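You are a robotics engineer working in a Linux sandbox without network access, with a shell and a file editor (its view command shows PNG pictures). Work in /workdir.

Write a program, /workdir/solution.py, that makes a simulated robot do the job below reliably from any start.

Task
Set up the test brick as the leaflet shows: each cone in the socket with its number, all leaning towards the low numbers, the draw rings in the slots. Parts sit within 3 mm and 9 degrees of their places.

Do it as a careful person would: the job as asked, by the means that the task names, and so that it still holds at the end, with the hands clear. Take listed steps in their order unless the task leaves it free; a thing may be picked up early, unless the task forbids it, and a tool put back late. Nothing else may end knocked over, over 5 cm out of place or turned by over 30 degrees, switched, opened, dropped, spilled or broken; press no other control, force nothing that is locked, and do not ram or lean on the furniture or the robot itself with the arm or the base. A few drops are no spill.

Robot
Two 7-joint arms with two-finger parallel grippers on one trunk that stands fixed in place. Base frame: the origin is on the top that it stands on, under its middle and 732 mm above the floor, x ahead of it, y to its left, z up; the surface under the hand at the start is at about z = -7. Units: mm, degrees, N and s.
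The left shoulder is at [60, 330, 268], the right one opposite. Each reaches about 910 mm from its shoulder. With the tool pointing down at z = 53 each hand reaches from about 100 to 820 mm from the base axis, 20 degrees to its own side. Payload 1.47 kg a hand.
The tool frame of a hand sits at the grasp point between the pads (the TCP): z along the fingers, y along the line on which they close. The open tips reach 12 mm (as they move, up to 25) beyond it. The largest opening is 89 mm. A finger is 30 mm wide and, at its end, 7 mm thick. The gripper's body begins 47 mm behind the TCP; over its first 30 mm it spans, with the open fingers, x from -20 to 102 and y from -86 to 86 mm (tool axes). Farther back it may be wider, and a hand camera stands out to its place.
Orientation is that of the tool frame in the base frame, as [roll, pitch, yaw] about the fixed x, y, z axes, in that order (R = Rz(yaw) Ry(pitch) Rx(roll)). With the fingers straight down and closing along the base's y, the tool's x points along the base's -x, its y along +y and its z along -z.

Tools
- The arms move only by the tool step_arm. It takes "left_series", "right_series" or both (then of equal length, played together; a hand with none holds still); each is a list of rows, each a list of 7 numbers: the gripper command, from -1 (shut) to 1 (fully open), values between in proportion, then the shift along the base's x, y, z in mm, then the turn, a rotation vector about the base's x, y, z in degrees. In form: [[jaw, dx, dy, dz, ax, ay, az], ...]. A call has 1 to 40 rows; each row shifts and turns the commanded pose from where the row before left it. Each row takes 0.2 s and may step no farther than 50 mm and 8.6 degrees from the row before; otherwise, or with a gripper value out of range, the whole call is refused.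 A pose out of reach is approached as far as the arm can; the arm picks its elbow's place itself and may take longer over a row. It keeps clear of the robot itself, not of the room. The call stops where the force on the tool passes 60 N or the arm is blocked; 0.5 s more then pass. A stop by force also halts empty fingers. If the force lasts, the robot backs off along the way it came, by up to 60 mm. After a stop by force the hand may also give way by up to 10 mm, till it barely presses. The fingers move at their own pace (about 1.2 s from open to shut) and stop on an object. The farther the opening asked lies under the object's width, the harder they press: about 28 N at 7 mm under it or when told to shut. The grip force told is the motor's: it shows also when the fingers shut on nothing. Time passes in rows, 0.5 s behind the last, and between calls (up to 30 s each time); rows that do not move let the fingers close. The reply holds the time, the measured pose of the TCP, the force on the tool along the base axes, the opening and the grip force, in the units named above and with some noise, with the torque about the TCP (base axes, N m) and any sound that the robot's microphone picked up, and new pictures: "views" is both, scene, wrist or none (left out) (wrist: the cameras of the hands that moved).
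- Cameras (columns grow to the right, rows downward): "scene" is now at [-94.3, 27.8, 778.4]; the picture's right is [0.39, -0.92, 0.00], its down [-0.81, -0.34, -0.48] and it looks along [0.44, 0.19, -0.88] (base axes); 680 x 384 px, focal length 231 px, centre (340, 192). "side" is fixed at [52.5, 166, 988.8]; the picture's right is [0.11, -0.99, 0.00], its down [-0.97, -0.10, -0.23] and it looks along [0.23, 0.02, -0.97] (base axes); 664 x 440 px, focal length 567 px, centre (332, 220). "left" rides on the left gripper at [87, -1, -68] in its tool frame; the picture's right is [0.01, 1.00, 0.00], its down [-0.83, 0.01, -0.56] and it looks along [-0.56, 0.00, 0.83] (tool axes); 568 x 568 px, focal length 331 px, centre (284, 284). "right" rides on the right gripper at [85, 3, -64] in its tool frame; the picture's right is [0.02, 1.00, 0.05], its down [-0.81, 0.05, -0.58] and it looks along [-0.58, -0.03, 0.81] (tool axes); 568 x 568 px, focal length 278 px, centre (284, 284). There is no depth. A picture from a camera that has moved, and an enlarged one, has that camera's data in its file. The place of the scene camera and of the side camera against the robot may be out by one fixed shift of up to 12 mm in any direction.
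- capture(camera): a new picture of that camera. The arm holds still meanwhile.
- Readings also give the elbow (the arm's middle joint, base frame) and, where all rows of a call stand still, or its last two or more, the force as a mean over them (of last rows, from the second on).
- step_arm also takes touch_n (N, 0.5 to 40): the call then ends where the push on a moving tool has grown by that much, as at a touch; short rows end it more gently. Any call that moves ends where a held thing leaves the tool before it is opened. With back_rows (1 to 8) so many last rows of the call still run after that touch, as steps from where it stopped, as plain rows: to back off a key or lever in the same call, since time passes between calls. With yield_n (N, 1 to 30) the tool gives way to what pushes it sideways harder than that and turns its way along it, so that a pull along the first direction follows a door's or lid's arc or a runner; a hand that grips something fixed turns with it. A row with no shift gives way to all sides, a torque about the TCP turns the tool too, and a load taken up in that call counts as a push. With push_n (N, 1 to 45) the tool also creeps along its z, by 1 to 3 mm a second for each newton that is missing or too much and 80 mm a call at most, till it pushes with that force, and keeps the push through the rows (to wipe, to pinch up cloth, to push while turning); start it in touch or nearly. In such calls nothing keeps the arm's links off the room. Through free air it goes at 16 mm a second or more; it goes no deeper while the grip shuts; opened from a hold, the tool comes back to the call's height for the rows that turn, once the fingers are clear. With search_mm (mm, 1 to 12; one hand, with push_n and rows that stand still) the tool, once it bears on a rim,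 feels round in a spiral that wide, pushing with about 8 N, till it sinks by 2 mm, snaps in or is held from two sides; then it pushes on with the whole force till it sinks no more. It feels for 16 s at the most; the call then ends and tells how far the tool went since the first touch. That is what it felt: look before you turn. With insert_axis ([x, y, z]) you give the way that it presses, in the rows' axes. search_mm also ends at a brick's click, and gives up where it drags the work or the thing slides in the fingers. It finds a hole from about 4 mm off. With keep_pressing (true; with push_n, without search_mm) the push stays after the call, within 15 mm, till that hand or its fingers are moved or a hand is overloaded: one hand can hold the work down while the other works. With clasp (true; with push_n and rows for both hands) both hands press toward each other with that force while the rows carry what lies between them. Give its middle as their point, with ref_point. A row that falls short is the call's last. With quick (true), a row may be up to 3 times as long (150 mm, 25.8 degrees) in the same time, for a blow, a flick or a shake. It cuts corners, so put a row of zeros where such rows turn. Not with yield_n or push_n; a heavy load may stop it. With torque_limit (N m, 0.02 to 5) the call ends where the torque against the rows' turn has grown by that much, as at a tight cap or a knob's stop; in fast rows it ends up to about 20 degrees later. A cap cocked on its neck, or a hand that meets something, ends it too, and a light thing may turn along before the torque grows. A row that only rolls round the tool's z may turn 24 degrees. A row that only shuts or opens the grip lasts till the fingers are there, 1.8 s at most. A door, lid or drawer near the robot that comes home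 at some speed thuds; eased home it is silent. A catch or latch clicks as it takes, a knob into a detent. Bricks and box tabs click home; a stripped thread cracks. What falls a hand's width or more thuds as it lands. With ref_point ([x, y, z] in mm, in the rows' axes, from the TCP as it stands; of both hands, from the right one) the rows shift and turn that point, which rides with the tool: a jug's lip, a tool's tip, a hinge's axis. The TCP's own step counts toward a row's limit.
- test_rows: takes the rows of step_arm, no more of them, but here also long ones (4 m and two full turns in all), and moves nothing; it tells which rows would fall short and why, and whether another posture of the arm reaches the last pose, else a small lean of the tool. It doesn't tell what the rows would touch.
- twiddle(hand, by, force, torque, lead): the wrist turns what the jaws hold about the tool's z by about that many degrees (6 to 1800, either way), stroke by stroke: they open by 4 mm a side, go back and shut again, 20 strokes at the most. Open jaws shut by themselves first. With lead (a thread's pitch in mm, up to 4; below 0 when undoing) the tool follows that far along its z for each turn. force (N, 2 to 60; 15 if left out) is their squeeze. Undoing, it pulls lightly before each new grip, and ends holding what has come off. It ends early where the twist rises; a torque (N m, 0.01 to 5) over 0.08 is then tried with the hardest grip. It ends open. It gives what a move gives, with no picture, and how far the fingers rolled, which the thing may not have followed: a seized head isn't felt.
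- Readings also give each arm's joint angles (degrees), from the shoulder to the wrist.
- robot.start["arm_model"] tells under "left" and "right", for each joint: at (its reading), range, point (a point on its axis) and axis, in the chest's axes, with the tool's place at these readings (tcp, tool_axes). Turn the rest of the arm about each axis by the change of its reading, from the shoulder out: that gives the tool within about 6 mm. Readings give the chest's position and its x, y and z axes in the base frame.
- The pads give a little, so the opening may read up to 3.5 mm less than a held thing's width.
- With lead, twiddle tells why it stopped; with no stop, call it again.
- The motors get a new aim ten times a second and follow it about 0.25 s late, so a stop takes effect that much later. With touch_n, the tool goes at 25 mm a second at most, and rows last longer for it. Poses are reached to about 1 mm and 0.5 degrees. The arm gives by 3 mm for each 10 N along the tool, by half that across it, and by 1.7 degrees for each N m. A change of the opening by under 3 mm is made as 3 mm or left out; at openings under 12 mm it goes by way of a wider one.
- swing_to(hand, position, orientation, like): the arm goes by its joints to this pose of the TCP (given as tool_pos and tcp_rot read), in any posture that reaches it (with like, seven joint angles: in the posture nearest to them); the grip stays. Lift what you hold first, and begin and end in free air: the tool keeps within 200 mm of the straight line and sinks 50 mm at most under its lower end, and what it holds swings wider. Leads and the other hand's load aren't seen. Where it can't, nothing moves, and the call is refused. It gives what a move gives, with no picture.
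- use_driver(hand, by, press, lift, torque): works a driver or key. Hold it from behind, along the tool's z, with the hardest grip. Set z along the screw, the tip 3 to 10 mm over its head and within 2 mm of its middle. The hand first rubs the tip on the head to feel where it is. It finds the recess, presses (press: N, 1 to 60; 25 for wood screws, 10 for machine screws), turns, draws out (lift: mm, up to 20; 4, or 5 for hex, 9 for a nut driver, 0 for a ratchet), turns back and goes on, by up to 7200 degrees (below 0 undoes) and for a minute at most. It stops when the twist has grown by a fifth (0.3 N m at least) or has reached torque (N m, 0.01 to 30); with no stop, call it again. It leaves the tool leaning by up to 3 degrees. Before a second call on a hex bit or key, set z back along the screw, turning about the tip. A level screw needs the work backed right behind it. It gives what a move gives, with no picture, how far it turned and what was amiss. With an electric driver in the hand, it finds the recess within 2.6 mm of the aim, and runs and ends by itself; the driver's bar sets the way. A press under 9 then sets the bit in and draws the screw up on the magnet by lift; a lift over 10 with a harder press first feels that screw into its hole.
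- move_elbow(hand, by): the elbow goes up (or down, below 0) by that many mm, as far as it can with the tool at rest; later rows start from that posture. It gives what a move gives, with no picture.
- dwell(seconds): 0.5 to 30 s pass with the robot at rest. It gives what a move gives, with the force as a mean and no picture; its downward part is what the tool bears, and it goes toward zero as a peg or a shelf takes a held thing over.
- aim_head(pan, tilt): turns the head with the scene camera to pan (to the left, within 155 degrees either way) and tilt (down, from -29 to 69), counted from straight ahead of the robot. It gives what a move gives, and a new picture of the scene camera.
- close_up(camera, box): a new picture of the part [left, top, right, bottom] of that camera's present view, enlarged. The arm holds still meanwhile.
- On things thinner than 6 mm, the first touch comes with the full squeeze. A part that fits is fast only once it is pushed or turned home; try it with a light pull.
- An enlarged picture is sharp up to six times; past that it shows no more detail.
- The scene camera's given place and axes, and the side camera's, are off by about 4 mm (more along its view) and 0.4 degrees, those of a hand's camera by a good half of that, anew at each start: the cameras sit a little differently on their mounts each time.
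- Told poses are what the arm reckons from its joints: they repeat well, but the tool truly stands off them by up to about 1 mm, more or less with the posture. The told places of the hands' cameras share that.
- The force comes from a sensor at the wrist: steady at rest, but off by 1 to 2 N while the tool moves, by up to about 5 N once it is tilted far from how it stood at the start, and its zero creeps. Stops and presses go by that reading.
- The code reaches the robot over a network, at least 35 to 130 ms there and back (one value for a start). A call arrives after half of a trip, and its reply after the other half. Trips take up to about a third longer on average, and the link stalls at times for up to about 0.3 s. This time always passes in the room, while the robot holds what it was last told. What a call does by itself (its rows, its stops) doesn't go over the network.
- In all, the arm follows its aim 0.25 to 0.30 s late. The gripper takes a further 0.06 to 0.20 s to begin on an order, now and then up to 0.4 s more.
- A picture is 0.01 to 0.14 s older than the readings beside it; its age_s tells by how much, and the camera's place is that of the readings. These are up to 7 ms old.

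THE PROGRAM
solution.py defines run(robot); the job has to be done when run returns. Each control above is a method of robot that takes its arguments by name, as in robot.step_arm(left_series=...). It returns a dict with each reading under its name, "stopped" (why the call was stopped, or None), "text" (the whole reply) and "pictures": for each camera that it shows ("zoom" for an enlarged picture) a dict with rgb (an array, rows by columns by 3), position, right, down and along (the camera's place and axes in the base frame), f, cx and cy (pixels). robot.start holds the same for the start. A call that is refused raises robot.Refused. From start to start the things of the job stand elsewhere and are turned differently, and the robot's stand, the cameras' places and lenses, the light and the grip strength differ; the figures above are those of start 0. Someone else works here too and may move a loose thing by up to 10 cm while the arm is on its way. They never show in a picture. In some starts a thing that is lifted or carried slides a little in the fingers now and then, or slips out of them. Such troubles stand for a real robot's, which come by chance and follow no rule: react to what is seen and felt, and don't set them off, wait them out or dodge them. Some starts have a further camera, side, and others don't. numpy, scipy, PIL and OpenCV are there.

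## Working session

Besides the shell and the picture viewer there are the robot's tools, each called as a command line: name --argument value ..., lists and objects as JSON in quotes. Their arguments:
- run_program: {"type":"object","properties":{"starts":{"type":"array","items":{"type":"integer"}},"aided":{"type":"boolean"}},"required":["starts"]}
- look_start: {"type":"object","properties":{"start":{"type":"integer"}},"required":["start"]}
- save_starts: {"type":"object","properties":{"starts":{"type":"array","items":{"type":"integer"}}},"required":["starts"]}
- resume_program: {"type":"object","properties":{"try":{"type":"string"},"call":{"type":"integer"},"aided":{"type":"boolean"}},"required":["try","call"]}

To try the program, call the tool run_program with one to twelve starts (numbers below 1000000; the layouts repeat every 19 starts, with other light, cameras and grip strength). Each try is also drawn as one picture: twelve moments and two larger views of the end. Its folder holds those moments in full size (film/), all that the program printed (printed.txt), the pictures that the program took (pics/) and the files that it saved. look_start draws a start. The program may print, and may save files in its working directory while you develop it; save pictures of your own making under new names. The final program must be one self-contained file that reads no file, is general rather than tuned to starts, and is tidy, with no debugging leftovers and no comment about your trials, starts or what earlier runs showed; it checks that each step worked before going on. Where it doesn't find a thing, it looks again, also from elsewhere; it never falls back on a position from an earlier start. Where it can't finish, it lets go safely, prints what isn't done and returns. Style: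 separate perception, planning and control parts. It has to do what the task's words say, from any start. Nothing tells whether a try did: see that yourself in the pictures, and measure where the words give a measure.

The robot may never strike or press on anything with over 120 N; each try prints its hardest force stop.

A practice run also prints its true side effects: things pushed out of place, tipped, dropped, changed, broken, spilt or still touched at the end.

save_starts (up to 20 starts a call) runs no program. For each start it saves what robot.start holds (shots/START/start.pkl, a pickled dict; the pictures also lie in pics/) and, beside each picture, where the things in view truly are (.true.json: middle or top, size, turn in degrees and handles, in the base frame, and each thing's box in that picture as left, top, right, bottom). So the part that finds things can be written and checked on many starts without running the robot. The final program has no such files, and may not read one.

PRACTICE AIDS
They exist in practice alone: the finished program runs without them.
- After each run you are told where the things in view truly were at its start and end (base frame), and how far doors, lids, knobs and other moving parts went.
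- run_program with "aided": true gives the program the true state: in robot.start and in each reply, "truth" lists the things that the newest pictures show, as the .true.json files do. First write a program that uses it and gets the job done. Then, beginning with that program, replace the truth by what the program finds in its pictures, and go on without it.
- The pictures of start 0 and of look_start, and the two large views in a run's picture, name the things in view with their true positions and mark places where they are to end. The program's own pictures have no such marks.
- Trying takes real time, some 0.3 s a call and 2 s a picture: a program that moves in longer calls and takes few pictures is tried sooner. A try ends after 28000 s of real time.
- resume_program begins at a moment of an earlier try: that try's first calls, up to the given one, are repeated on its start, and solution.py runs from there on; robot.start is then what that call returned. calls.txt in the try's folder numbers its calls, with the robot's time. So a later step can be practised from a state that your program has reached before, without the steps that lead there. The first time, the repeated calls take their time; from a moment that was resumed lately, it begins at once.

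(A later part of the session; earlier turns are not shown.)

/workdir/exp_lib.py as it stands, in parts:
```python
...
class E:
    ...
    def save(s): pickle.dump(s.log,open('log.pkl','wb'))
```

```bash
cd /workdir; cat src/e_world.py src/f_planning.py src/g_control.py
```

```text
# ======================================================================================
# What is known about the bench
# ======================================================================================

class Part:
    """A cone or a ring. `pose` is None while it is not known to rest anywhere."""

    def __init__(self, name, shape, seats, tint):
        self.name, self.shape, self.seats, self.tint = name, shape, seats, np.float32(tint)
        self.pose = self.carrier = None

    def rests(self, pose, carrier=None):
        """Notes where the part is, and in which block."""
        self.pose, self.carrier = pose, carrier

    def middle(self):
        return apply(self.pose, self.shape.middle)

    def solids(self, pose):
        return [(solid, pose) for solid in BOUNDS[self.shape]]


class World:
    def __init__(self, leaflet, bench, arms):
        self.leaflet, self.leaflet_doubt, self.bench = leaflet, 20.0, bench
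        depths = [apply(inverse(bench) @ leaflet, LEAFLET_STAND.corners)[:, 1] + LEDGE]
        for centres, radii in (arm.spheres(arm.joints) for arm in arms):
            depths.append(apply(inverse(bench), centres)[:, 1] + radii + 15)
        self.wall = bench @ shift(Y * np.concatenate(depths).max())
        self.table, self.scale = TABLE_GUESS, 1.0
        self.blocks = {}
        self.cones = [Part(f"cone {number}", CONE, [socket - SOCKET_DEPTH * Z], tint)
                      for socket, (number, tint) in zip(SOCKETS, CONE_TINTS.items())]
        self.rings = [Part(f"ring {k + 1}", RING, SLOTS - SLOT_DEPTH * Z, RING_TINT)
                      for k in range(len(SLOTS))]
        self.parts = self.cones + self.rings

    def area(self):
        """A frame in the middle of the bench's top, in front of the leaflet."""
        return self.bench @ shift([0, -250, self.table - self.bench[2, 3]])

    def spots(self):
        """Places where there is work to do."""
        spots = [part.middle() for part in self.parts if part.pose is not None]
        for pose in self.blocks.values():
            spots += list(apply(pose, [-80 * X, 80 * X]))
        return spots + [self.area()[:3, 3]]

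    def gauge(self, brick):
        """Takes the bench's height and the kit's size from the brick's measured pose."""
        scale = size_of(brick)
        table = brick[2, 3] - scale * BRICK_SIZE[2]
        rise, growth = shift(Z * (table - self.table)), scaling(scale / self.scale)
        for part in self.parts:
            if part.pose is not None:
                part.pose = rise @ part.pose @ growth
        holder = self.blocks[HOLDER] @ growth
        holder[2, 3] = table + scale * HOLDER_SIZE[2]
        self.table, self.scale, self.blocks = table, scale, {BRICK: brick, HOLDER: holder}

    def is_taken(self, part, pose):
        """Whether another part is known to be at about this pose."""
        return any(length(other.middle() - apply(pose, part.shape.middle)) < 22
                   for other in self.parts if other is not part and other.pose is not None)

    def move_block(self, shape, pose):
        """Notes a block's new pose; what stands in it goes along."""
        for part in self.parts:
            if part.carrier is shape:
                part.pose = pose @ inverse(self.blocks[shape]) @ part.pose
        self.blocks[shape] = pose

    def goals(self, part):
        """The poses in which a part sits right; a ring may take any free slot, either way round."""
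        taken = [other.pose for other in self.parts if other.carrier is BRICK and other is not part]
        seats = [self.blocks[BRICK] @ shift(seat) for seat in part.seats]
        return [seat @ turn(Z * yaw) for seat in seats for yaw in SYMMETRY[part.shape]
                if all(length((seat - pose)[:3, 3]) > 20 for pose in taken)]

    def solids(self, *without):
        """The loose things, as (solid, pose) pairs."""
        pairs = [(LEAFLET_STAND, self.leaflet)]
        for shape, pose in self.blocks.items():
            if shape not in without:
                pairs += shape.placed(pose)
        for part in self.parts:
            if part.pose is not None and part not in without:
                pairs += part.solids(part.pose)
        return pairs


# ======================================================================================
# Planning
# ======================================================================================

CRUISE = 115.0
Grip = collections.namedtuple("Grip", "tool width cost")
Route = collections.namedtuple("Route", "path joints")
Transfer = collections.namedtuple("Transfer", "cost arm grip opening goal")


class Bodies:
    """Some (solid, pose) pairs, prepared for measuring distances to each of them."""

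    def __init__(self, pairs):
        points = [apply(pose, solid.skeleton) for solid, pose in pairs]
        normals = [unit(solid.normals @ pose[:3, :3].T) for solid, pose in pairs]
        self.offsets = np.concatenate([(p @ n.T).max(0) for p, n in zip(points, normals)])
        self.points, self.normals = np.vstack(points), np.vstack(normals)
        self.first_point, self.first_face = (np.cumsum([0] + [len(a) for a in arrays[:-1]])
                                             for arrays in (points, normals))

    def distances(self, points):
        """A table of bodies by points."""
        heights = self.normals @ points.T - self.offsets[:, None]
        return np.array([rows.max(0) for rows in np.split(heights, self.first_face[1:])])

    def gaps(self, other, pose):
        """Each body's distance from the other bodies at that pose."""
        there = self.distances(apply(pose, other.points)).min(1)
        back = other.distances(apply(inverse(pose), self.points)).min(0)
        return np.minimum(there, np.minimum.reduceat(back, self.first_point))


def hand_bodies(opening, load=()):
    return Bodies(gripper_solids(np.eye(4), opening) + list(load))


def pinch(point, closing, along, width, pitch):
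    """The tool whose fingertips meet at the point, pitched about the closing axis from `along`."""
    frame = make_pose(np.stack([np.cross(closing, along), closing, along], 1), point)
    return frame @ turn(Y * pitch) @ shift(-Z * tip_reach(width))


def standing_grips(shape, pose):
    """Grips from above: a cone between a face and the edge opposite, a ring across either way."""
    lines = []
    if shape is CONE:
        low, high = (apply(pose, cone_section(height)) for height in (34, 44))
        for edge, a, b in ((0, 1, 2), (1, 2, 0), (2, 0, 1)):
            closing = unit(np.cross(high[a] - low[a], low[b] - low[a]))
            across = (low[a] - low[edge]) @ closing
            along = np.cross(closing, unit(low[b] - low[a]))
            lines.append((low[edge] + closing * across / 2, closing, along, abs(across), 0))
    else:
        x, y, z = unit(pose[:3, :3].T)
        lines = [(apply(pose, Z * (RING_AXLE - 2)), y, -z, RING_WIDTH * size_of(pose), 0),
                 (apply(pose, Z * (RING_AXLE - 9)), x, -z, 2 * RING_RADIUS * size_of(pose), 3)]
    return [Grip(pinch(point, closing * sign, along, width, pitch), width,
                 cost + (pitch / 22) ** 2 + 0.3 * (pitch < 0))
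            for point, closing, along, width, cost in lines for sign in (1, -1)
            for pitch in (0, 12, -12, 25, -25, 40, -40, 55, -55)]


def way_out(shape, pose):
    """The direction in which open fingers come on to a standing part and leave it."""
    lean = -CONE_LEAN / (CONE_HEIGHT - CONE_FOOT) if shape is CONE else 0.0
    return unit(Z + lean * unit(pose[:3, 0]) * [1, 1, 0])


def hover(tool, shape, pose):
    """The tool drawn back from a part till the fingertips are just above it."""
    tips = apply(tool, [[x, 0, tip_reach(20)] for x in (-PAD_WIDTH / 2, PAD_WIDTH / 2)])
    rise = apply(pose, shape.corners)[:, 2].max() + 12 - tips[:, 2].min()
    return shift(way_out(shape, pose) * rise) @ tool


class Planner:
    """Plans for one arm, among the things as they are known now."""

    def __init__(self, world, arm, other, without=()):
        self.world, self.arm, self.other_shoulder = world, arm, other.shoulder
        loose = world.solids(*without)
        fixed = [(WALL, world.wall), other.column()] + [(solid, np.eye(4)) for solid in MAST]
        self.screens = [arm.column()] + fixed + loose[:1]
        self.things = Bodies(self.screens + [(TOP, world.area())] + loose[1:])
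        self.doubts = np.zeros(len(self.things.first_face))
        self.doubts[:len(self.screens)] = 8
        self.doubts[len(self.screens) - 1] = world.leaflet_doubt
        centres, radii = other.spheres(other.joints)
        self.other = (np.vstack([centres, apply(other.tool, [[0, 0, -40], [30, 0, -100]])]),
                      np.append(radii, [85, 90]))

    def room(self, hand, tool, joints):
        """The room to spare from each obstacle."""
        centres, radii = self.arm.spheres(joints)
        arm_gaps = (self.things.distances(centres) - radii).min(1) - 8
        arm_gaps[0] = np.inf
        gaps = np.minimum(self.things.gaps(hand, tool), arm_gaps) - self.doubts
        others, other_radii = self.other
        apart = np.minimum((np.linalg.norm(others[:, None] - centres, axis=2) - radii).min(1),
                           hand.distances(apply(inverse(tool), others)).min(0))
        return np.append(gaps, (apart - other_radii).min() - 25)

    def strain(self, hand, tools, least=2.0):
        """A cost for passing through these poses; infinite if one is out of reach or too tight."""
        joints, cost = self.arm.posture(tools[0]), 0.0
        for tool in tools:
            joints = None if joints is None else self.arm.track(joints, tool)
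            if joints is None or joints[3] < STRAIGHT_ELBOW or joints[1] < -85:
                return np.inf
            room = self.room(hand, tool, joints).min()
            if room < least:
                return np.inf
            spare = np.minimum(joints - self.arm.low, self.arm.high - joints).min()
            awkward = (6 / (spare + 6) + (12 / max(abs(joints[5]), 5)) ** 2 + (joints[2] / 50) ** 2
                       + (joints[4] / 100) ** 2 + (STRAIGHT_ELBOW / joints[3]) ** 4)
            cost = max(cost, 8 / (room + 1 - min(least, 0)) + awkward)
        return cost

    def raised(self, hand, tool, level=CRUISE):
        """The tool lifted till the hand and its load are above all that stands in the kit."""
        lowest = apply(tool, hand.points)[:, 2].min()
        return shift(Z * max(0.0, self.world.table + level - lowest)) @ tool

    def leg(self, start, end):
        """Poses between two stances, a row apart."""
        change = np.abs(end - start)
        sweep = np.radians(change[0]) * max(start[1], end[1])
        spin = abs(end[0] + end[5] - start[0] - start[5]) + length(change[3:5])
        count = int(max(length([sweep, *change[1:3]]) / 40, spin / 7.5)) + 1
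        return [self.arm.pose(stance) for stance in np.linspace(start, end, count + 1)]

    def rehearse(self, hand, joints, path, needed):
        """The joint angles at the end of a path; None if it lacks the needed room or reach."""
        for tool in path:
            joints = self.arm.track(joints, tool)
            if joints is None or np.any(self.room(hand, tool, joints) < needed):
                return None
        return joints

    def routes(self, hand, joints, start, goal, tries=64):
        """Paths that go up, across and down again without touching anything."""
        ends = [self.room(hand, start, joints)]
        if (arrival := self.arm.posture(goal)) is not None:
            ends.append(self.room(hand, goal, arrival))
        needed = np.min(ends, 0)
        needed = np.minimum(np.minimum(needed / 2, needed - 2), 12)
        first, last, up, over = (self.arm.stance(tool) for tool in (
            start, goal, self.raised(hand, start), self.raised(hand, goal)))
        detours = itertools.product((0, 60, 130, 220), (0, -70, 70, -160), (0, -70, 70, -160))
        for rise, *bulges in sorted(detours, key=lambda d: np.abs(d).sum())[:tries]:
            middle = [stance + [0, bulge, 0, 0, 0, 0] for stance, bulge in zip((up, over), bulges)]
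            for stance in middle:
                stance[2] = max(stance[2] + rise / 3, min(up[2], over[2]) + rise)
            stances = [first, *middle, last]
            path = [pose for a, b in zip(stances, stances[1:]) if length(b - a) > 0.5
                    for pose in self.leg(a, b)][1:-1] + [goal]
            if (end := self.rehearse(hand, joints, path, needed)) is not None:
                yield Route(path, end)

    def effort(self, tool):
        change = self.arm.stance(tool) - self.arm.stance(self.arm.tool)
        return length(change / [60, 400, 400, 90, 90, 180])

    def viewpoints(self, hand, target, distance, unlike=()):
        """Tool poses from which the hand camera sees a point, from another side than `unlike`."""
        options, ahead = [], 27.0
        slants = {30: 0, 18: 1.0, 42: 1.5, -22: 2.0, -34: 2.5}
        for side, slant, far in itertools.product(range(0, 360, 20), slants, (1, 1.3, 1.7)):
            aim = self.arm.camera[:3, 3] + apply(turn(-Y * ahead), Z * distance * far)
            tool = upright(target, side) @ turn(Y * (slant - ahead)) @ turn(X * 180) @ shift(-aim)
            eye = apply(tool, self.arm.camera[:3, 3])
            alike = sum(max(0, 50 - angle_between(eye - target, e - target)) for e in unlike)
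            twist = abs(self.arm.stance(tool)[5])
            cost = slants[slant] + 5 * (far - 1) + alike / 6 + self.effort(tool) + (twist / 140) ** 4
            options.append((cost, tool, eye))
        for _, tool, eye in sorted(options, key=lambda option: option[0]):
            sight = np.linspace(eye, target, 20)[:-2]
            if (self.things.distances(sight)[:len(self.screens)].min() > 15
                    and gap(tool, self.raised(hand, tool))[0] == 0
                    and self.strain(hand, [tool], least=12) < 4):
                yield tool

    def parking_places(self, hand):
        """Poses that keep the arm away from where the other one may work, the best first."""
        busy = np.vstack([np.linspace(spot + 380 * Z, end, 5) for spot in self.world.spots()
                          for end in (spot + 100 * Z, self.other_shoulder + 250 * Z)])
        twist = self.arm.stance(self.arm.tool)[5].clip(-150, 150)
        options = []
        for bearing, reach, height, twist in itertools.product(
                range(-150, 151, 15), (300, 400, 500), (330, 450), (0, twist)):
            tool = self.arm.pose([bearing, reach, height, 0, 0, twist])
            away = min(np.linalg.norm(busy - tool[:3, 3] - 80 * Z, axis=1).min(), 330)
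            options.append((self.effort(tool) - away / 45, tool))
        for _, tool in sorted(options, key=lambda option: option[0]):
            if self.strain(hand, [tool], least=5) < np.inf:
                yield tool

    def visit_cost(self, part, pose, tool, width, opening):
        """The cost of the open hand's way to a part at this pose, and of lifting it from there."""
        empty = hand_bodies(opening)
        full = hand_bodies(width, part.solids(inverse(tool) @ pose))
        above, lifted = hover(tool, part.shape, pose), self.raised(full, tool)
        cost = self.strain(empty, [tool, between(tool, above, 0.5), above, self.raised(empty, above)])
        if cost == np.inf:
            return cost
        return cost + 0.3 * self.strain(full, [shift(Z * 25) @ tool, shift(Z * 55) @ tool, lifted])

    def transfers(self, part, grips, goals):
        """The ways to take a part from where it rests to one of the goals."""
        found = []
        for grip in sorted(grips, key=lambda grip: grip.cost):
            if len(found) > 5 and grip.cost > min(transfer.cost for transfer in found):
                break
            taking, opening = min(
                (extra + self.visit_cost(part, part.pose, grip.tool, grip.width, opening), opening)
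                for extra, opening in ((0, grip.width + 20), (0.7, grip.width + 10)))
            for goal in goals if taking < np.inf else ():
                tool = goal @ inverse(part.pose) @ grip.tool
                setting = self.visit_cost(part, goal, tool, grip.width, grip.width + RELEASE)
                swing = abs(self.arm.stance(tool)[5] - self.arm.stance(grip.tool)[5])
                cost = grip.cost + taking + setting + swing / 300 + 0.3 * self.effort(grip.tool)
                if cost < np.inf:
                    found.append(Transfer(cost, self.arm, grip, opening, goal))
        return sorted(found, key=lambda transfer: transfer.cost)


# ======================================================================================
# Control
# ======================================================================================

class Setback(Exception):
    """A step did not work out."""


class Body:
    """Moves the arms and takes pictures; keeps the arms' state up to date."""

    def __init__(self, robot):
        self.robot = robot
        self.arms = [Arm(name, robot.start) for name in HANDS]
        self.jaw = {arm: 1.0 for arm in self.arms}
        self.pictures = dict(robot.start["pictures"])

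    def other(self, arm):
        return self.arms[arm is self.arms[0]]

    def call(self, control, **arguments):
        try:
            reply = getattr(self.robot, control)(**arguments)
        except self.robot.Refused as refusal:
            raise Setback(f"{control} was refused: {refusal}") from None
        for arm in self.arms:
            if arm.name + "_tool_pos" in reply:
                arm.read(reply)
        self.pictures.update(reply.get("pictures") or {})
        return reply

    def rows(self, arm, path, step, spin):
        rows = []
        for start, end in zip([arm.tool, *path], path):
            distance, angle = gap(start, end)
            count = int(max(distance / step, angle / spin)) + 1
            change = np.concatenate(difference(start, end)) / count
            rows += [[self.jaw[arm], *change.tolist()]] * count
        return rows

    def reaches(self, arm, path):
        """Whether the robot itself expects to follow this path."""
        stride = len(path) // 38 + 1
        rows = self.rows(arm, path[::-stride][::-1], 1000, 180)
        reply = self.call("test_rows", **{arm.name + "_series": rows})
        return not any("fall short" in key for key in reply)

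    def follow(self, arm, path, step=48.0, **options):
        """Moves the tool through the poses. Returns why it was stopped, or None."""
        rows = self.rows(arm, path, step, 8.4)
        for first in range(0, len(rows), 40):
            series = {arm.name + "_series": rows[first:first + 40]}
            stopped = self.call("step_arm", **series, **options)["stopped"]
            if stopped:
                return stopped
        return None

    def move(self, arm, path, **options):
        stopped = self.follow(arm, path, **options)
        if stopped:
            raise Setback(stopped)

    def settle(self, arm, tool, within=0.3):
        """Brings the measured pose on to the wanted one."""
        for _ in range(4):
            distance, angle = gap(arm.tool, tool)
            if distance < within and angle < 1.5 * within:
                return
            self.move(arm, [tool], step=15)

    def grip(self, arm, opening):
        self.jaw[arm] = float(np.clip(2 * opening / FULL_OPENING - 1, -1, 1))
        self.follow(arm, [arm.tool])

    def cover(self, camera):
        """The robot's own solids, which may hide things from that camera."""
        solids = [(solid, np.eye(4)) for solid in MAST]
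        for arm in self.arms:
            hand = gripper_solids(arm.tool, arm.opening)
            solids += hand[:-1] + [arm.column()] if arm.name == camera else hand + arm.solids()
        return solids

    def view(self, camera, picture):
        """A picture just taken, with the camera's place corrected as far as that is known."""
        offset = np.zeros(3)
        for arm in self.arms:
            if arm.name == camera and arm.correction is not None:
                offset = arm.tool[:3, :3] @ arm.correction
        return View(picture, offset, self.cover(camera))

    def look(self, camera):
        return self.view(camera, self.call("capture", camera=camera)["pictures"][camera])

    def zoom(self, camera, points, margin):
        """An enlarged view of the points, with a margin in mm."""
        lens = View(self.pictures[camera])
        for arm in self.arms:
            if arm.name == camera:
                lens.pose = arm.tool @ arm.camera
        pixels = np.clip(lens.project(points), 0, lens.size)
        extent = np.ptp(pixels, axis=0) + 2 * margin / lens.mm_per_pixel(np.mean(points, 0))
        half = lens.size / 2 * np.clip((extent / lens.size).max(), 1 / 6, 1)
        middle = np.clip((pixels.min(0) + pixels.max(0)) / 2, half, lens.size - half)
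        box = np.round([*middle - half, *middle + half]).astype(int).tolist()
        return self.view(camera, self.call("close_up", camera=camera, box=box)["pictures"]["zoom"])


class Pilot:
    """Takes the hands from place to place, one at a time, along planned routes."""

    def __init__(self, body, world):
        self.body, self.world = body, world
        self.arms = sorted(body.arms, key=lambda arm: length(arm.shoulder - world.area()[:3, 3]))
        self.parked = set()

    def planner(self, arm, *without):
        return Planner(self.world, arm, self.body.other(arm), without)

    def raise_elbow(self, arm, planner, hand):
        best = arm.posture(arm.tool)
        if best is None or np.abs(best - arm.joints).max() > 150:
            return
        sag = arm.forward(best)[1][3, 2] - arm.forward(arm.joints)[1][3, 2]
        swing = [arm.track(joints, arm.tool) for joints in np.linspace(arm.joints, best, 6)]
        needed = np.minimum(planner.room(hand, arm.tool, arm.joints) - 2, 25)
        if sag > 25 and all(joints is not None and np.all(planner.room(hand, arm.tool, joints) > needed)
                            for joints in swing):
            with contextlib.suppress(Setback):
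                self.body.call("move_elbow", hand=arm.name, by=float(sag - 3))

    def drive(self, arm, goals, without=(), tries=64):
        planner, hand = self.planner(arm, *without), hand_bodies(arm.opening, arm.load())
        if gap(arm.tool, planner.raised(hand, arm.tool))[0] < 15:
            self.raise_elbow(arm, planner, hand)
        for goal in goals:
            for route in itertools.islice(planner.routes(hand, arm.joints, arm.tool, goal, tries), 3):
                if self.body.reaches(arm, route.path):
                    self.body.move(arm, route.path)
                    self.body.settle(arm, goal, within=4)
                    return
        raise Setback(f"the {arm.name} arm has no clear way")

    def park(self, arm):
        if arm not in self.parked:
            places = self.planner(arm).parking_places(hand_bodies(arm.opening, arm.load()))
            with contextlib.suppress(Setback):
                self.drive(arm, itertools.islice(places, 60), tries=5)
            self.parked.add(arm)

    def employ(self, arm):
        self.park(self.body.other(arm))
        self.parked.discard(arm)

    def travel(self, arm, goal, *without):
        self.employ(arm)
        self.drive(arm, [goal], without)

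    def visit(self, target, distance, unlike=()):
        """Brings a hand camera to where it sees the target; returns that camera's name."""
        for arm in self.arms:
            hand = hand_bodies(arm.opening, arm.load())
            if next(self.planner(arm).viewpoints(hand, target, distance, unlike), None) is None:
                if self.body.other(arm) in self.parked:
                    continue
            self.employ(arm)
            places = self.planner(arm).viewpoints(hand, target, distance, unlike)
            with contextlib.suppress(Setback):
                self.drive(arm, itertools.islice(places, 12), tries=16)
                return arm.name
        raise Setback("no hand can get a view of the place")
```

```bash
cd /workdir; cat src/h_job.py devtail.py; cat dev.py build.sh; ls runs/007_start2 runs/007_start2/pics | tail -30
```

```text
# ======================================================================================
# The job
# ======================================================================================

GOOD_BLOCK, GOOD_PART = 0.55, 0.6


class Scout:
    """Looks for the things and keeps what is known of them up to date."""

    def __init__(self, body, world, pilot):
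        self.body, self.world, self.pilot = body, world, pilot

    def look(self, camera):
        """A whole picture. One that shows open fingers also tells where their camera sits."""
        view = self.body.look(camera)
        for arm in self.body.arms:
            if arm.name == camera and arm.correction is None and arm.opening > FULL_OPENING - 1:
                arm.correction = calibrate(View(self.body.pictures[camera]), arm.tool)
                return self.body.view(camera, self.body.pictures[camera])
        return view

    def cameras(self):
        """Cameras that overlook the bench: first the fixed ones, then the hands' from many places."""
        yield from (camera for camera in ("scene", "side") if camera in self.body.pictures)
        for x, y in ((-270, 0), (0, -50), (270, 0), (-300, -220), (300, -220), (0, -270),
                     (-420, 180), (420, 180)):
            with contextlib.suppress(Setback):
                yield self.pilot.visit(apply(self.world.area(), [x, y, 0]), 400)
        for arm in self.body.arms:
            self.pilot.park(arm)
        yield "scene"

    def search(self, things):
        """Looks all over the bench for some blocks and parts; returns those it does not find."""
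        for camera in self.cameras():
            view = self.look(camera)
            things = [thing for thing in things if not (
                self.spot_part if isinstance(thing, Part) else self.spot_block)(thing, camera, view)]
            if not things:
                break
        return things

    def spot_block(self, shape, camera, view):
        world = self.world
        others = world.solids(shape, *world.parts)
        for rough in find_blocks(view, shape, world.area(), world.scale, others)[:2]:
            close = self.body.zoom(camera, apply(rough.pose, shape.corners), 45)
            match = best_of(find_blocks(close, shape, world.area(), world.scale, others))
            if match.quality > GOOD_BLOCK:
                world.move_block(shape, match.pose)
                return True
        return False

    def track_block(self, shape, camera, view):
        """Makes sure of a block that should be in the view; it may have been moved."""
        match = fit_block(view, shape, self.world.blocks[shape], 4, self.world.solids(shape))
        if match.quality > GOOD_BLOCK:
            self.world.move_block(shape, match.pose)
        elif not self.spot_block(shape, camera, view):
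            missing = self.search([shape])
            raise Setback("a block is gone" if missing else "a block was moved")

    def rests(self, shape, point):
        """The ways in which a part may lie near this point: on the bench, or on a block."""
        levels = [self.world.table]
        for block, pose in self.world.blocks.items():
            beyond = (np.abs(apply(inverse(pose), point)) - block.corners.max(0))[:2].max()
            if beyond < 15:
                levels = [pose[2, 3]] + (levels if beyond > -25 else [])
        return [shift(Z * level) @ scaling(self.world.scale) @ rest
                for level in levels for rest in RESTS[shape]]

    def spot_part(self, part, camera, view):
        """Finds a loose part by its colour and shape; nearest to where it was, if that is known."""
        world = self.world
        others = world.solids(part)
        known = [pair for pair in others if pair[0] not in BRICK.solids + HOLDER.solids]
        blobs = find_blobs(view, part.tint, world.area(), known)
        points = [view.on_plane(pixel, Z * (world.table + 25)) for pixel, _ in blobs[:4]]
        if part.pose is not None:
            points.sort(key=lambda point: length(point - part.middle()))
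        for point in points:
            close = self.body.zoom(camera, [point], 65)
            blobs = find_blobs(close, part.tint, world.area(), known)
            for pixel, colour in sorted(blobs[:3], key=lambda b: length(b[0] - close.project(point)))[:1]:
                match = find_part(close, part.shape, colour, self.rests(part.shape, point), pixel, others)
                if match.quality > GOOD_PART and not world.is_taken(part, match.pose):
                    part.rests(match.pose)
                    return True
        return False

    def confirm(self, part, camera, spread):
        """Whether a part is about where it is thought to be; if so, its pose is refined."""
        view = self.body.zoom(camera, apply(part.pose, part.shape.corners), 14)
        match = fit_part(view, part.shape, part.pose, spread, self.world.solids(part))
        if match.quality > GOOD_PART:
            part.pose = match.pose
        return match.quality > GOOD_PART

    def locate(self, part):
        """Takes a close look at a part, wherever it has got to."""
        eyes = []
        for _ in range(4):
            if part.pose is None and self.search([part]):
                break
            camera = self.pilot.visit(part.middle(), 270, eyes)
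            view = self.look(camera)
            if part.carrier is not None:
                self.track_block(part.carrier, camera, view)
                if self.confirm(part, camera, [2, 2, 0.3, 2, 2, 10]):
                    return
            if self.spot_part(part, camera, view):
                return
            eyes.append(view.eye)
            if len(eyes) > 1:
                part.rests(None)
        raise Setback(f"{part.name} cannot be found")

    def close_view(self, shape, eyes):
        """An enlarged view of a block, from a side not looked from yet."""
        for _ in range(3):
            with contextlib.suppress(Setback):
                camera = self.pilot.visit(self.world.blocks[shape][:3, 3], 270, eyes)
                self.track_block(shape, camera, self.look(camera))
                corners = apply(self.world.blocks[shape], shape.corners)
                return self.body.zoom(camera, np.vstack([corners, corners + 50 * Z]), 5)
        raise Setback("a block cannot be seen from close by")

    def measure_kit(self):
        """Takes the bench's height and the kit's size from views of the brick."""
        world, views = self.world, []
        for _ in range(6):
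            view = self.close_view(BRICK, [view.eye for view, _ in views])
            views = [(earlier, pose) for earlier, pose in views
                     if np.all(np.less(gap(squared(pose), squared(world.blocks[BRICK])), (12, 1.5)))]
            views.append((view, world.blocks[BRICK]))
            if len(views) > 2:
                match = measure_block([view for view, _ in views], BRICK, world.blocks[BRICK],
                                      world.solids(BRICK))
                if match.quality > GOOD_BLOCK:
                    return world.gauge(match.pose)
                del views[0]
        raise Setback("the brick cannot be measured")

    def read_holder(self):
        """Finds how each cone stands in the holder, and tells them apart by their colours."""
        world, eyes = self.world, []
        best, colours = [NO_MATCH] * len(HOLES), [None] * len(HOLES)
        while len(eyes) < 2 or (len(eyes) < 5 and min(match.quality for match in best) < 0.75):
            view = self.close_view(HOLDER, eyes)
            eyes.append(view.eye)
            holder = world.blocks[HOLDER]
            for k, hole in enumerate(HOLES):
                match, colour = find_cone_in_hole(view, holder @ shift(hole - HOLE_DEPTH * Z),
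                                                  world.solids())
                if match.quality >= best[k].quality:
                    best[k], colours[k] = Match(match.quality, inverse(holder) @ match.pose), colour
        for match, index in zip(best, name_cones(colours)):
            world.cones[index].rests(world.blocks[HOLDER] @ match.pose, HOLDER)


class Job:
    def __init__(self, robot):
        self.body = body = Body(robot)
        for arm in body.arms:
            arm.correction = calibrate(View(body.pictures[arm.name]), arm.tool)
        view = body.view("scene", body.pictures["scene"])
        leaflet = find_leaflet(view)
        self.world = World(leaflet, find_bench(view, leaflet), body.arms)
        self.pilot = Pilot(body, self.world)
        self.scout = Scout(body, self.world, self.pilot)

    def survey(self):
        world, scout = self.world, self.scout
        if set(scout.search([BRICK, HOLDER, *world.rings])) & {BRICK, HOLDER}:
            raise Setback("the brick or the cones' holder cannot be found")
        scout.measure_kit()
        scout.read_holder()

    def choose(self, part):
        """The best transfer of a part to its place."""
        options = []
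        for arm in self.pilot.arms:
            grips = standing_grips(part.shape, part.pose)
            found = self.pilot.planner(arm, part).transfers(part, grips, self.world.goals(part))
            options += [(transfer.cost + 2 * (arm is not self.pilot.arms[0]), transfer) for transfer in found]
            if found and found[0].cost < 5:
                break
        if not options:
            raise Setback(f"no grip leads {part.name} to its place")
        return min(options, key=lambda option: option[0])[1]

    def take(self, part, transfer):
        body, arm = self.body, transfer.arm
        relative = inverse(part.pose) @ transfer.grip.tool
        self.pilot.employ(arm)
        body.grip(arm, transfer.opening)
        self.pilot.travel(arm, hover(transfer.grip.tool, part.shape, part.pose))
        if not self.scout.confirm(part, arm.name, [3, 3, 0.2, 0, 0, 8]):
            raise Setback(f"{part.name} is not where it was")
        tool = part.pose @ relative
        body.settle(arm, hover(tool, part.shape, part.pose), within=1)
        body.move(arm, [tool], step=5, touch_n=7)
        if not self.scout.confirm(part, arm.name, [2, 2, 0.2, 0, 0, 4]):
            raise Setback(f"{part.name} is not between the fingers")
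        body.settle(arm, part.pose @ relative)
        body.grip(arm, 0)
        if abs(arm.opening + 1.5 - transfer.grip.width) > 3.5:
            raise Setback(f"the fingers did not close on {part.name}")
        arm.part, arm.hold = part, inverse(arm.tool) @ part.pose
        part.rests(None)
        body.move(arm, [shift(20 * Z) @ arm.tool], step=7)

    def see_hold(self, arm, view, spread):
        """Measures how the part sits in the fingers."""
        tips = arm.tool @ shift(Z * (tip_reach(arm.opening) - 8))
        match = fit_part(view, arm.part.shape, arm.tool @ arm.hold, spread, self.world.solids(), tips)
        if match.quality > GOOD_PART:
            arm.hold = inverse(arm.tool) @ match.pose
        return match.quality > GOOD_PART

    def check_grip(self, arm):
        if arm.opening < 2.5:
            raise Setback(f"{arm.part.name} slipped out of the fingers")

    def insert(self, arm, goal):
        body, world, part = self.body, self.world, arm.part
        seat = inverse(world.blocks[BRICK]) @ goal
        depth = -seat[2, 3] * world.scale

        def tool_at(height):
            return shift(Z * height) @ world.blocks[BRICK] @ seat @ inverse(arm.hold)

        self.check_grip(arm)
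        hand = hand_bodies(arm.opening, arm.load())
        self.pilot.travel(arm, self.pilot.planner(arm).raised(hand, tool_at(0)))
        self.check_grip(arm)
        self.scout.track_block(BRICK, arm.name, body.look(arm.name))
        view = body.zoom(arm.name, apply(arm.tool @ arm.hold, part.shape.corners), 14)
        self.see_hold(arm, view, [3, 1, 3, 2, 6, 3])
        body.move(arm, [tool_at(depth + 18)], step=20)
        for _ in range(4):
            self.check_grip(arm)
            view = body.zoom(arm.name, [apply(world.blocks[BRICK] @ seat, Z * (depth + 15))], 50)
            match = fit_block(view, BRICK, world.blocks[BRICK], 1.5,
                              world.solids(BRICK) + part.solids(arm.tool @ arm.hold))
            if match.quality > GOOD_BLOCK:
                world.move_block(BRICK, match.pose)
            self.see_hold(arm, view, [1, 1, 0.3, 1, 2, 2])
            body.settle(arm, tool_at(depth + 4))
            body.follow(arm, [tool_at(-5)], step=2, touch_n=6)
            self.check_grip(arm)
            if (arm.tool - tool_at(0))[2, 3] < 3:
                break
            body.move(arm, [tool_at(depth + 18)], step=7)
        else:
            raise Setback(f"{part.name} does not go in")
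        body.grip(arm, arm.opening + 1.5 + RELEASE)
        arm.part = None
        part.rests(world.blocks[BRICK] @ seat, BRICK)
        body.move(arm, [hover(arm.tool, part.shape, part.pose)], step=12)
        if not self.scout.confirm(part, arm.name, [1, 1, 0.3, 2, 2, 3]):
            raise Setback(f"{part.name} does not stand in its place")

    def clear(self, arm):
        hand = hand_bodies(arm.opening, arm.load())
        self.body.move(arm, [self.pilot.planner(arm).raised(hand, arm.tool)])

    def do(self):
        self.survey()
        for part in self.world.parts:
            if part.carrier is None:
                self.scout.locate(part)
            transfer = self.choose(part)
            self.take(part, transfer)
            self.insert(transfer.arm, transfer.goal)
            self.clear(transfer.arm)
        for arm in self.body.arms:
            self.pilot.park(arm)


def run(robot):
    try:
        Job(robot).do()
    except Setback as setback:
        print("Not done:", setback)

# ---------------- development only
import pickle as _pk, time as _tm, traceback as _tb, sys as _sys
np.set_printoptions(precision=1,suppress=True,linewidth=200)
class _Rec:
    def __init__(s,robot):
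        s._r=robot;s.start=robot.start;s.Refused=robot.Refused;s.log=[];s.n=0;s.truth=robot.start.get('truth');s._keep('start',{},robot.start)
    def _keep(s,name,k,r):
        r=dict(r);r['pictures']={c:{a:b for a,b in p.items() if a!='rgb'} for c,p in (r.get('pictures') or {}).items()};s.log.append((name,k,r))
    def __getattr__(s,name):
        def f(**k):
            try: r=getattr(s._r,name)(**k)
            except s.Refused as e: s.log.append((name,k,{'refused':str(e)}));_say('REFUSED',name,e);raise
            s.n+=1;s._keep(name,k,r)
            if r.get('pictures') and r.get('truth'): s.truth=r['truth']
            if r.get('stopped') and 'as was asked' not in r['stopped']: _say('STOP',r['stopped'])
            for l in r['text'].split('\n'):
                if 'sound' in l or 'short' in l or 'heard' in l: _say('  !',l[:200])
            return r
        return f
_R=None;_out=[]
def _say(*a):
    _out.append(f'[{_R.n if _R else 0}] '+' '.join(f'{x:.2f}' if isinstance(x,float) else str(x) for x in a))
    if _ECHO: _print(_out[-1])
_ECHO=False;_print=print
def print(*a): _say('>>',*a);_print(f'[{_R.n}]',*a)
def _vs(shape,pose):
    if pose is None: return 'None'
    c=apply(pose,shape.middle);o=f'{c} yaw {heading(pose[:3,0]):.1f} tilt {angle_between(pose[:3,2],Z):.1f}'
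    T=[t for t in (_R.truth or []) if t['name']=={BRICK:'test brick',HOLDER:'cone holder',CONE:'firing cone',RING:'draw ring'}[shape]]
    if T:
        t=min(T,key=lambda t:length(c-t['centre']));e=wrap(heading(pose[:3,0])-t['yaw'])
        o+=f" ERR {c-t['centre']} {(wrap(2*e)/2 if shape is RING else e):.1f} t{t['tilt']}"
    return o
_N={BRICK:'brick',HOLDER:'holder',CONE:'cone',RING:'ring'}
def _spy(owner,name,show):
    f=owner[name] if isinstance(owner,dict) else getattr(owner,name)
    def g(*a,**k):
        r=f(*a,**k);show(_sys._getframe(1).f_code.co_name,r,*a,**k);return r
    owner.__setitem__(name,g) if isinstance(owner,dict) else setattr(owner,name,g)
_G=globals()
def _m(n): return lambda c,r,v,sh,*a,**k: c!='<genexpr>' and _say(' ',c,n,_N[sh],float(r.quality),_vs(sh,r.pose))
for _n in ('fit_block','fit_part','find_part','measure_block'): _spy(_G,_n,_m(_n))
_spy(_G,'find_blocks',lambda c,r,v,sh,*a:_say('  find_blocks',_N[sh],[round(m.quality,2) for m in r],_vs(sh,best_of(r).pose)))
_spy(_G,'find_cone_in_hole',lambda c,r,*a:_say('  hole',r[0].quality,np.round(r[1]*100),_vs(CONE,r[0].pose)))
_spy(_G,'find_blobs',lambda c,r,*a,**k:_say('  blobs',[b[0].astype(int).tolist() for b in r[:6]]))
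_spy(_G,'calibrate',lambda c,r,*a:_say('calibrate',r))
_spy(World,'gauge',lambda c,r,w,b:_say('gauge',float(w.table),f'{w.scale:.4f}',[(t['size'],t['foot_top_z']) for t in _R.truth or [] if t['name']=='test brick']))
_spy(Job,'choose',lambda c,r,j,p,*a,**k:_say('CHOOSE',p.name,r.arm.name,float(r.cost),float(r.grip.cost),float(r.grip.width),r.arm.stance(r.grip.tool),r.arm.stance(r.goal@inverse(p.pose)@r.grip.tool)))
_spy(Body,'grip',lambda c,r,b,a,o:_say('  grip',float(o),float(a.opening),a.force))
_spy(Body,'settle',lambda c,r,b,a,t,within=.3:within<1 and _say('  settle',np.array(difference(t,a.tool)).ravel()))
_spy(Body,'follow',lambda c,r,b,a,p,**k:c!='move' and 'touch_n' in k and _say('  TOUCH',bool(r),np.array(difference(p[-1],a.tool)).ravel(),a.force))
_run=run
def run(robot):
    global _R
    _R=_Rec(robot);t=_tm.process_time()
    try: _run(_R)
    except Exception: _say(_tb.format_exc());raise
    finally:
        if not _ECHO: _pk.dump(_R.log,open('log.pkl','wb'));open('trace.txt','w').write('\n'.join(_out)+'\n');_print('cpu',round(_tm.process_time()-t))
import numpy as np, cv2, pickle, json, glob, os
from PIL import Image
from mont import mont
def truth(s):
    th={}
    for f in glob.glob(f'shots/{s}/pics/*.true.json'):
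        for t in json.load(open(f))['things']:
            th[(t['name'],tuple(t['centre']))]=t
    return list(th.values())
def start(s): return pickle.load(open(f'shots/{s}/start.pkl','rb'))
def loadpic(f):
    f=f.rsplit('.',1)[0] if f.endswith(('.png','.json')) else f
    d=json.load(open(f+'.json'))
    for k in ('position','right','down','along'): d[k]=np.array(d[k])
    d['rgb']=np.array(Image.open(f+'.png').convert('RGB'));return d
def proj(p,X):
    d=np.asarray(X,float)-p['position']; z=d@p['along']
    return np.stack([p['cx']+p['f']*(d@p['right'])/z,p['cy']+p['f']*(d@p['down'])/z],-1)
def rect(p,o,u,v,W,H):
    j,i=np.meshgrid((np.arange(W)+.5)/W,(np.arange(H)+.5)/H)
    X=o+j[...,None]*u+i[...,None]*v
    q=(proj(p,X)-.5).astype(np.float32)
    return cv2.remap(p['rgb'],q[...,0],q[...,1],cv2.INTER_CUBIC)
def Rz(a):
    a=np.radians(a);return np.array([[np.cos(a),-np.sin(a),0],[np.sin(a),np.cos(a),0],[0,0,1]])
from scipy.spatial.transform import Rotation as Rot
def grid(im,x0,y0,ppm,step,sy=-1):
    im=im.copy();H,W=im.shape[:2]
    for x in np.arange(np.ceil(x0/step)*step,x0+W/ppm,step):
        u=int((x-x0)*ppm);im[::4,u]=(0,255,255);cv2.putText(im,str(int(x)),(u+1,10),0,.33,(255,255,0),1)
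    for k in range(-1000,1000):
        y=k*step;v=int((y-y0)*ppm*sy)
        if 0<=v<H: im[v,::4]=(0,255,255);cv2.putText(im,str(int(y)),(0,v-1),0,.33,(255,255,0),1)
    return im
def tool(rd,h): return np.array(rd[h+'_tool_pos']),Rot.from_euler('xyz',rd[h+'_tcp_rot'],degrees=True).as_matrix()
def draw(s,pose,im=None,k=1):
    import lib
    im=np.ascontiguousarray(s.view.rgb.astype(np.uint8)) if im is None else im
    if k>1 and im.shape[1]==s.view.size[0]: im=cv2.resize(im,None,fx=k,fy=k,interpolation=cv2.INTER_CUBIC)
    if not len(s.points): return im
    m=s.misses(pose);q=s.view.project(lib.apply(pose,s.points))*k
    for (u,v),e,w in zip(q,m,s.weights):
        cv2.circle(im,(int(u),int(v)),1,(0,255,0) if abs(e)<max(1.2,.3/s.step) and w>.3 else (255,0,255),-1)
    return im
np.set_printoptions(precision=2,suppress=True,linewidth=170)
cd /workdir; cat src/[a-z]_*.py > lib.py; cat lib.py devtail.py $1 > solution.py
144_zoom.json
144_zoom.png
147_zoom.json
147_zoom.png
157_left.json
157_left.png
158_zoom.json
158_zoom.png
160_zoom.json
160_zoom.png
166_zoom.json
166_zoom.png
173_zoom.json
173_zoom.png
177_zoom.json
177_zoom.png
187_left.json
187_left.png
188_zoom.json
188_zoom.png
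190_zoom.json
190_zoom.png
199_zoom.json
199_zoom.png
203_left.json
203_left.png
204_zoom.json
204_zoom.png
209_zoom.json
209_zoom.png
```

```bash
cd /workdir; ls runs/007_start2; cat mont.py; python -c "
from mont import mont
import inspect
"; python - <<'E'
from PIL import Image
import glob
fs=['runs/007_start2/pics/'+f for f in ['203_left.png','204_zoom.png','209_zoom.png','190_zoom.png']]
im=Image.new('RGB',(568*2,568*2))
for i,f in enumerate(fs): im.paste(Image.open(f),(568*(i%2),568*(i//2)))
im.save('v/a.png')
E
head -70 runs/007_start2/trace.txt
```

```text
calls.txt
film
film.png
log.pkl
pics
printed.txt
solution.py
trace.txt
import sys
from PIL import Image
def mont(files,out,cols,cell=None):
    ims=[Image.open(f).convert('RGB') if isinstance(f,str) else Image.fromarray(f) for f in files]
    if cell: ims=[i.resize((cell,int(i.height*cell/i.width)),Image.LANCZOS) for i in ims]
    w=max(i.width for i in ims);h=max(i.height for i in ims)
    M=Image.new('RGB',(w*min(cols,len(ims)),h*((len(ims)+cols-1)//cols)))
    for k,i in enumerate(ims): M.paste(i,(w*(k%cols),h*(k//cols)))
    M.save(out)
if __name__=='__main__':
    mont(sys.argv[4:],sys.argv[1],int(sys.argv[2]),int(sys.argv[3]))
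[0] calibrate [-1.7  2.5  1.4]
[0] calibrate [ 0.   0.5 -3.7]
[1]   find_blocks brick [1.0, 0.57, 0.48, 0.45] [346.6 129.6  11. ] yaw -89.6 tilt 0.0 ERR [-0.4  1.6 -4. ] 0.4 t0
[2]   find_blocks brick [0.88, 0.4, 0.19] [346.6 129.6  11. ] yaw -89.7 tilt 0.0 ERR [-0.4  1.6 -4. ] 0.3 t0
[2]   find_blocks holder [0.93, 0.57, 0.44, 0.35] [593.8 312.    4. ] yaw -151.4 tilt 0.0 ERR [-2.2  2.  -3. ] 0.6 t0
[3]   find_blocks holder [0.79, 0.23] [592.9 312.1   4. ] yaw -151.5 tilt 0.0 ERR [-3.1  2.1 -3. ] 0.5 t0
[3]   blobs [[320, 265], [369, 242], [373, 174], [339, 146]]
[4]   blobs [[340, 195], [637, 57]]
[4]   spot_part find_part ring 0.86 [ 84.3 149.6  22.9] yaw 90.1 tilt 0.0 ERR [ 1.3 -0.4 -4.1] 0.1 t0
[4]   blobs [[369, 242], [373, 174], [339, 146]]
[5]   blobs [[342, 195]]
[5]   spot_part find_part ring 0.79 [204.6  28.7  22.9] yaw 73.3 tilt 0.0 ERR [ 1.6  0.7 -4.1] 0.3 t0
[5]   blobs [[373, 174], [339, 146]]
[6]   blobs [[337, 195], [136, 24]]
[6]   spot_part find_part ring 0.96 [458.1  87.6  22.9] yaw 89.3 tilt 0.0 ERR [-0.9  2.6 -4.1] 0.3 t0
[11]   track_block fit_block brick 0.16 [346.8 129.6  11. ] yaw -89.9 tilt 0.0 ERR [-0.2  1.6 -4. ] 0.1 t0
[11]   find_blocks brick [0.97, 0.44, 0.18, 0.0] [345.  126.5  11. ] yaw -89.9 tilt 0.0 ERR [-2.  -1.5 -4. ] 0.1 t0
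[12]   find_blocks brick [0.84, 0.52, 0.16] [344.7 126.5  11. ] yaw -89.9 tilt 0.0 ERR [-2.3 -1.5 -4. ] 0.1 t0
[16]   track_block fit_block brick 0.42 [344.9 130.5  11.1] yaw -89.9 tilt 0.0 ERR [-2.1  2.5 -3.9] 0.1 t0
[16]   find_blocks brick [0.91, 0.46, 0.36, 0.24] [346.6 131.7  11. ] yaw -89.9 tilt 0.0 ERR [-0.4  3.7 -4. ] 0.1 t0
[17]   find_blocks brick [0.94, 0.46, 0.43] [346.7 131.8  11. ] yaw -89.9 tilt 0.0 ERR [-0.3  3.8 -4. ] 0.1 t0
[21]   track_block fit_block brick 0.48 [348.3 131.1  11. ] yaw -89.9 tilt 0.0 ERR [ 1.3  3.1 -4. ] 0.1 t0
[21]   find_blocks brick [0.94, 0.47, 0.46, 0.24] [350.  128.1  11. ] yaw -89.9 tilt 0.0 ERR [ 3.   0.1 -4. ] 0.1 t0
[22]   find_blocks brick [0.9, 0.48, 0.47] [350. 128.  11.] yaw -89.9 tilt 0.0 ERR [ 3. -0. -4.] 0.1 t0
[23]   measure_kit measure_block brick 0.88 [347.1 128.6  16. ] yaw -89.9 tilt 0.0 ERR [0.1 0.6 1. ] 0.1 t0
[23] gauge -0.10 1.0058 [([230.0, 114.0, 32.0], [-2.0, 31.0])]
[26]   track_block fit_block holder 0.80 [596.5 311.    8.8] yaw -151.7 tilt 0.0 ERR [0.5 1.  1.8] 0.3 t0
[27]   hole 0.99 [454.   8.  79.] [674.1 320.1  45.2] yaw -97.2 tilt 0.0 ERR [0.1 1.1 1.2] -0.2 t0
[27]   hole 0.96 [464.   2.  -1.] [607.7 292.2  45.3] yaw 47.7 tilt 0.0 ERR [0.7 0.2 1.3] -0.3 t0
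[27]   hole 0.94 [478.  37.   6.] [546.2 253.6  45.2] yaw 54.1 tilt 0.0 ERR [-0.8  1.6  1.2] 1.1 t0
[27]   hole 0.95 [405. -41.  16.] [623.5 355.   45.2] yaw 172.9 tilt 0.0 ERR [0.5 1.  1.2] -0.1 t0
[27]   hole 0.99 [394. -22. -50.] [545.1 311.4  45.2] yaw -38.4 tilt 0.0 ERR [0.1 0.4 1.2] -0.4 t0
[30]   track_block fit_block holder 0.78 [596.2 311.    8.7] yaw -151.8 tilt 0.0 ERR [0.2 1.  1.7] 0.2 t0
[31]   hole 1.00 [461.   6.  73.] [673.1 320.1  45.1] yaw -100.3 tilt 0.0 ERR [-0.9  1.1  1.1] -3.3 t0
[31]   hole 0.95 [466.   2.  -1.] [606.5 291.3  45.1] yaw 47.1 tilt 0.0 ERR [-0.5 -0.7  1.1] -0.9 t0
[31]   hole 1.00 [464.  38.   7.] [546.5 252.9  45.1] yaw 52.9 tilt 0.0 ERR [-0.5  0.9  1.1] -0.1 t0
[31]   hole 0.90 [466. -35.   5.] [623.2 354.9  45.1] yaw 172.8 tilt 0.0 ERR [0.2 0.9 1.1] -0.2 t0
[31]   hole 0.99 [442. -28. -58.] [544.8 311.2  45.1] yaw -38.1 tilt 0.0 ERR [-0.2  0.2  1.1] -0.1 t0
[31] CHOOSE cone 8 left 2.33 0.00 11.70 [ -9.4 485.9  67.3   0.3  -7.2  92.3] [-19.1 336.1  81.7  -5.5   4.7 -40.8]
[32]   grip 31.70 32.00 [-0.1 -0.3 -0.3]
[35]   confirm fit_part cone 0.99 [546.4 253.   45.1] yaw 53.1 tilt 0.0 ERR [-0.6  1.   1.1] 0.1 t0
[37]   confirm fit_part cone 1.00 [546.5 253.3  45.1] yaw 52.8 tilt 0.0 ERR [-0.5  1.3  1.1] -0.2 t0
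[38]   settle [-0.  -0.3 -0.1  0.1 -0.3 -0.2]
[39]   grip 0.00 11.20 [ 0.2 -0.1 -0.2]
[43]   track_block fit_block brick 0.87 [348.2 129.3  16. ] yaw -89.8 tilt 0.0 ERR [1.2 1.3 1. ] 0.2 t0
[44]   see_hold fit_part cone 1.00 [373.3 214.1 152.1] yaw -90.8 tilt 1.7 ERR [1.3 0.1 1.1] -0.8 t1
[46]   insert fit_block brick 1.00 [348.2 129.4  16. ] yaw -89.8 tilt 0.0 ERR [1.2 1.4 1. ] 0.2 t0
[46]   see_hold fit_part cone 0.78 [374.6 215.4  88.4] yaw -89.7 tilt 0.1 ERR [1.6 0.4 1.4] 0.3 t1
[50]   settle [-0.4 -0.3 -0.2 -0.1  0.3  0. ]
[51]   TOUCH True [ 0.3 -0.1  6.   0.  -0.1  0. ] [0.2 0.  0.4]
[52]   grip 22.70 22.80 [ 0.1 -0.1 -0.3]
[54]   confirm fit_part cone 0.99 [374.  215.3  59.5] yaw -89.2 tilt 0.3 ERR [1.  0.3 1.5] -0.2 t0
[55] CHOOSE cone 9 left 2.44 0.00 11.70 [ -0.5 618.6  67.4  -2.5   6.8 -69.9] [-25.4 352.7  81.6  -6.    4.1 -34.4]
[56]   grip 31.70 32.00 [ 0.  -0.1 -0.2]
[59]   confirm fit_part cone 0.94 [674.4 319.4  45.1] yaw -97.4 tilt 0.0 ERR [0.4 0.4 1.1] -0.4 t0
[63]   confirm fit_part cone 0.93 [674.7 319.   45.1] yaw -98.4 tilt 0.0 ERR [ 0.7 -0.   1.1] -1.4 t0
[67]   settle [-0.1  0.2 -0.3 -0.2  0.1 -0.1]
[68]   grip 0.00 11.20 [ 0.1 -0.1 -0.3]
[72]   track_block fit_block brick 0.92 [347.8 129.7  15.9] yaw -89.8 tilt 0.0 ERR [0.8 1.7 0.9] 0.2 t0
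[73]   see_hold fit_part cone 0.99 [374.1 173.9 152.8] yaw -90.1 tilt 1.2 ERR [ 1.1 -0.1  1.8] -0.1 t0
[75]   insert fit_block brick 0.98 [347.4 129.   15.8] yaw -89.9 tilt 0.0 ERR [0.4 1.  0.8] 0.1 t0
[75]   see_hold fit_part cone 0.88 [374.2 172.9  87.6] yaw -89.6 tilt 0.4 ERR [ 1.2 -0.1  1.6] 0.4 t1
[79]   settle [ 0.3  1.2  0.4  0.2  0.4 -0.1]
[80]   TOUCH True [ 0.3 -0.2  5.8 -0.1 -0.2 -0.1] [0.1 0.1 0.3]
[81]   grip 22.70 23.10 [ 0.2 -0.2 -0.1]
[83]   confirm fit_part cone 1.00 [373.7 172.8  59.2] yaw -89.8 tilt 0.2 ERR [0.7 0.8 1.2] 0.2 t0
[84] CHOOSE cone 10 left 2.70 0.00 11.70 [  2.  568.7  67.3   6.7   2.6  20.9] [-31.4 372.4  81.4  -6.3   3.4 151.4]
[85]   grip 31.70 32.00 [ 0.3 -0.1 -0.5]
[88]   confirm fit_part cone 1.00 [623.4 354.4  45.1] yaw 173.8 tilt 0.0 ERR [0.4 0.4 1.1] 0.8 t0
[90]   confirm fit_part cone 1.00 [623.8 354.7  45.1] yaw 173.7 tilt 0.0 ERR [0.8 0.7 1.1] 0.7 t0
```

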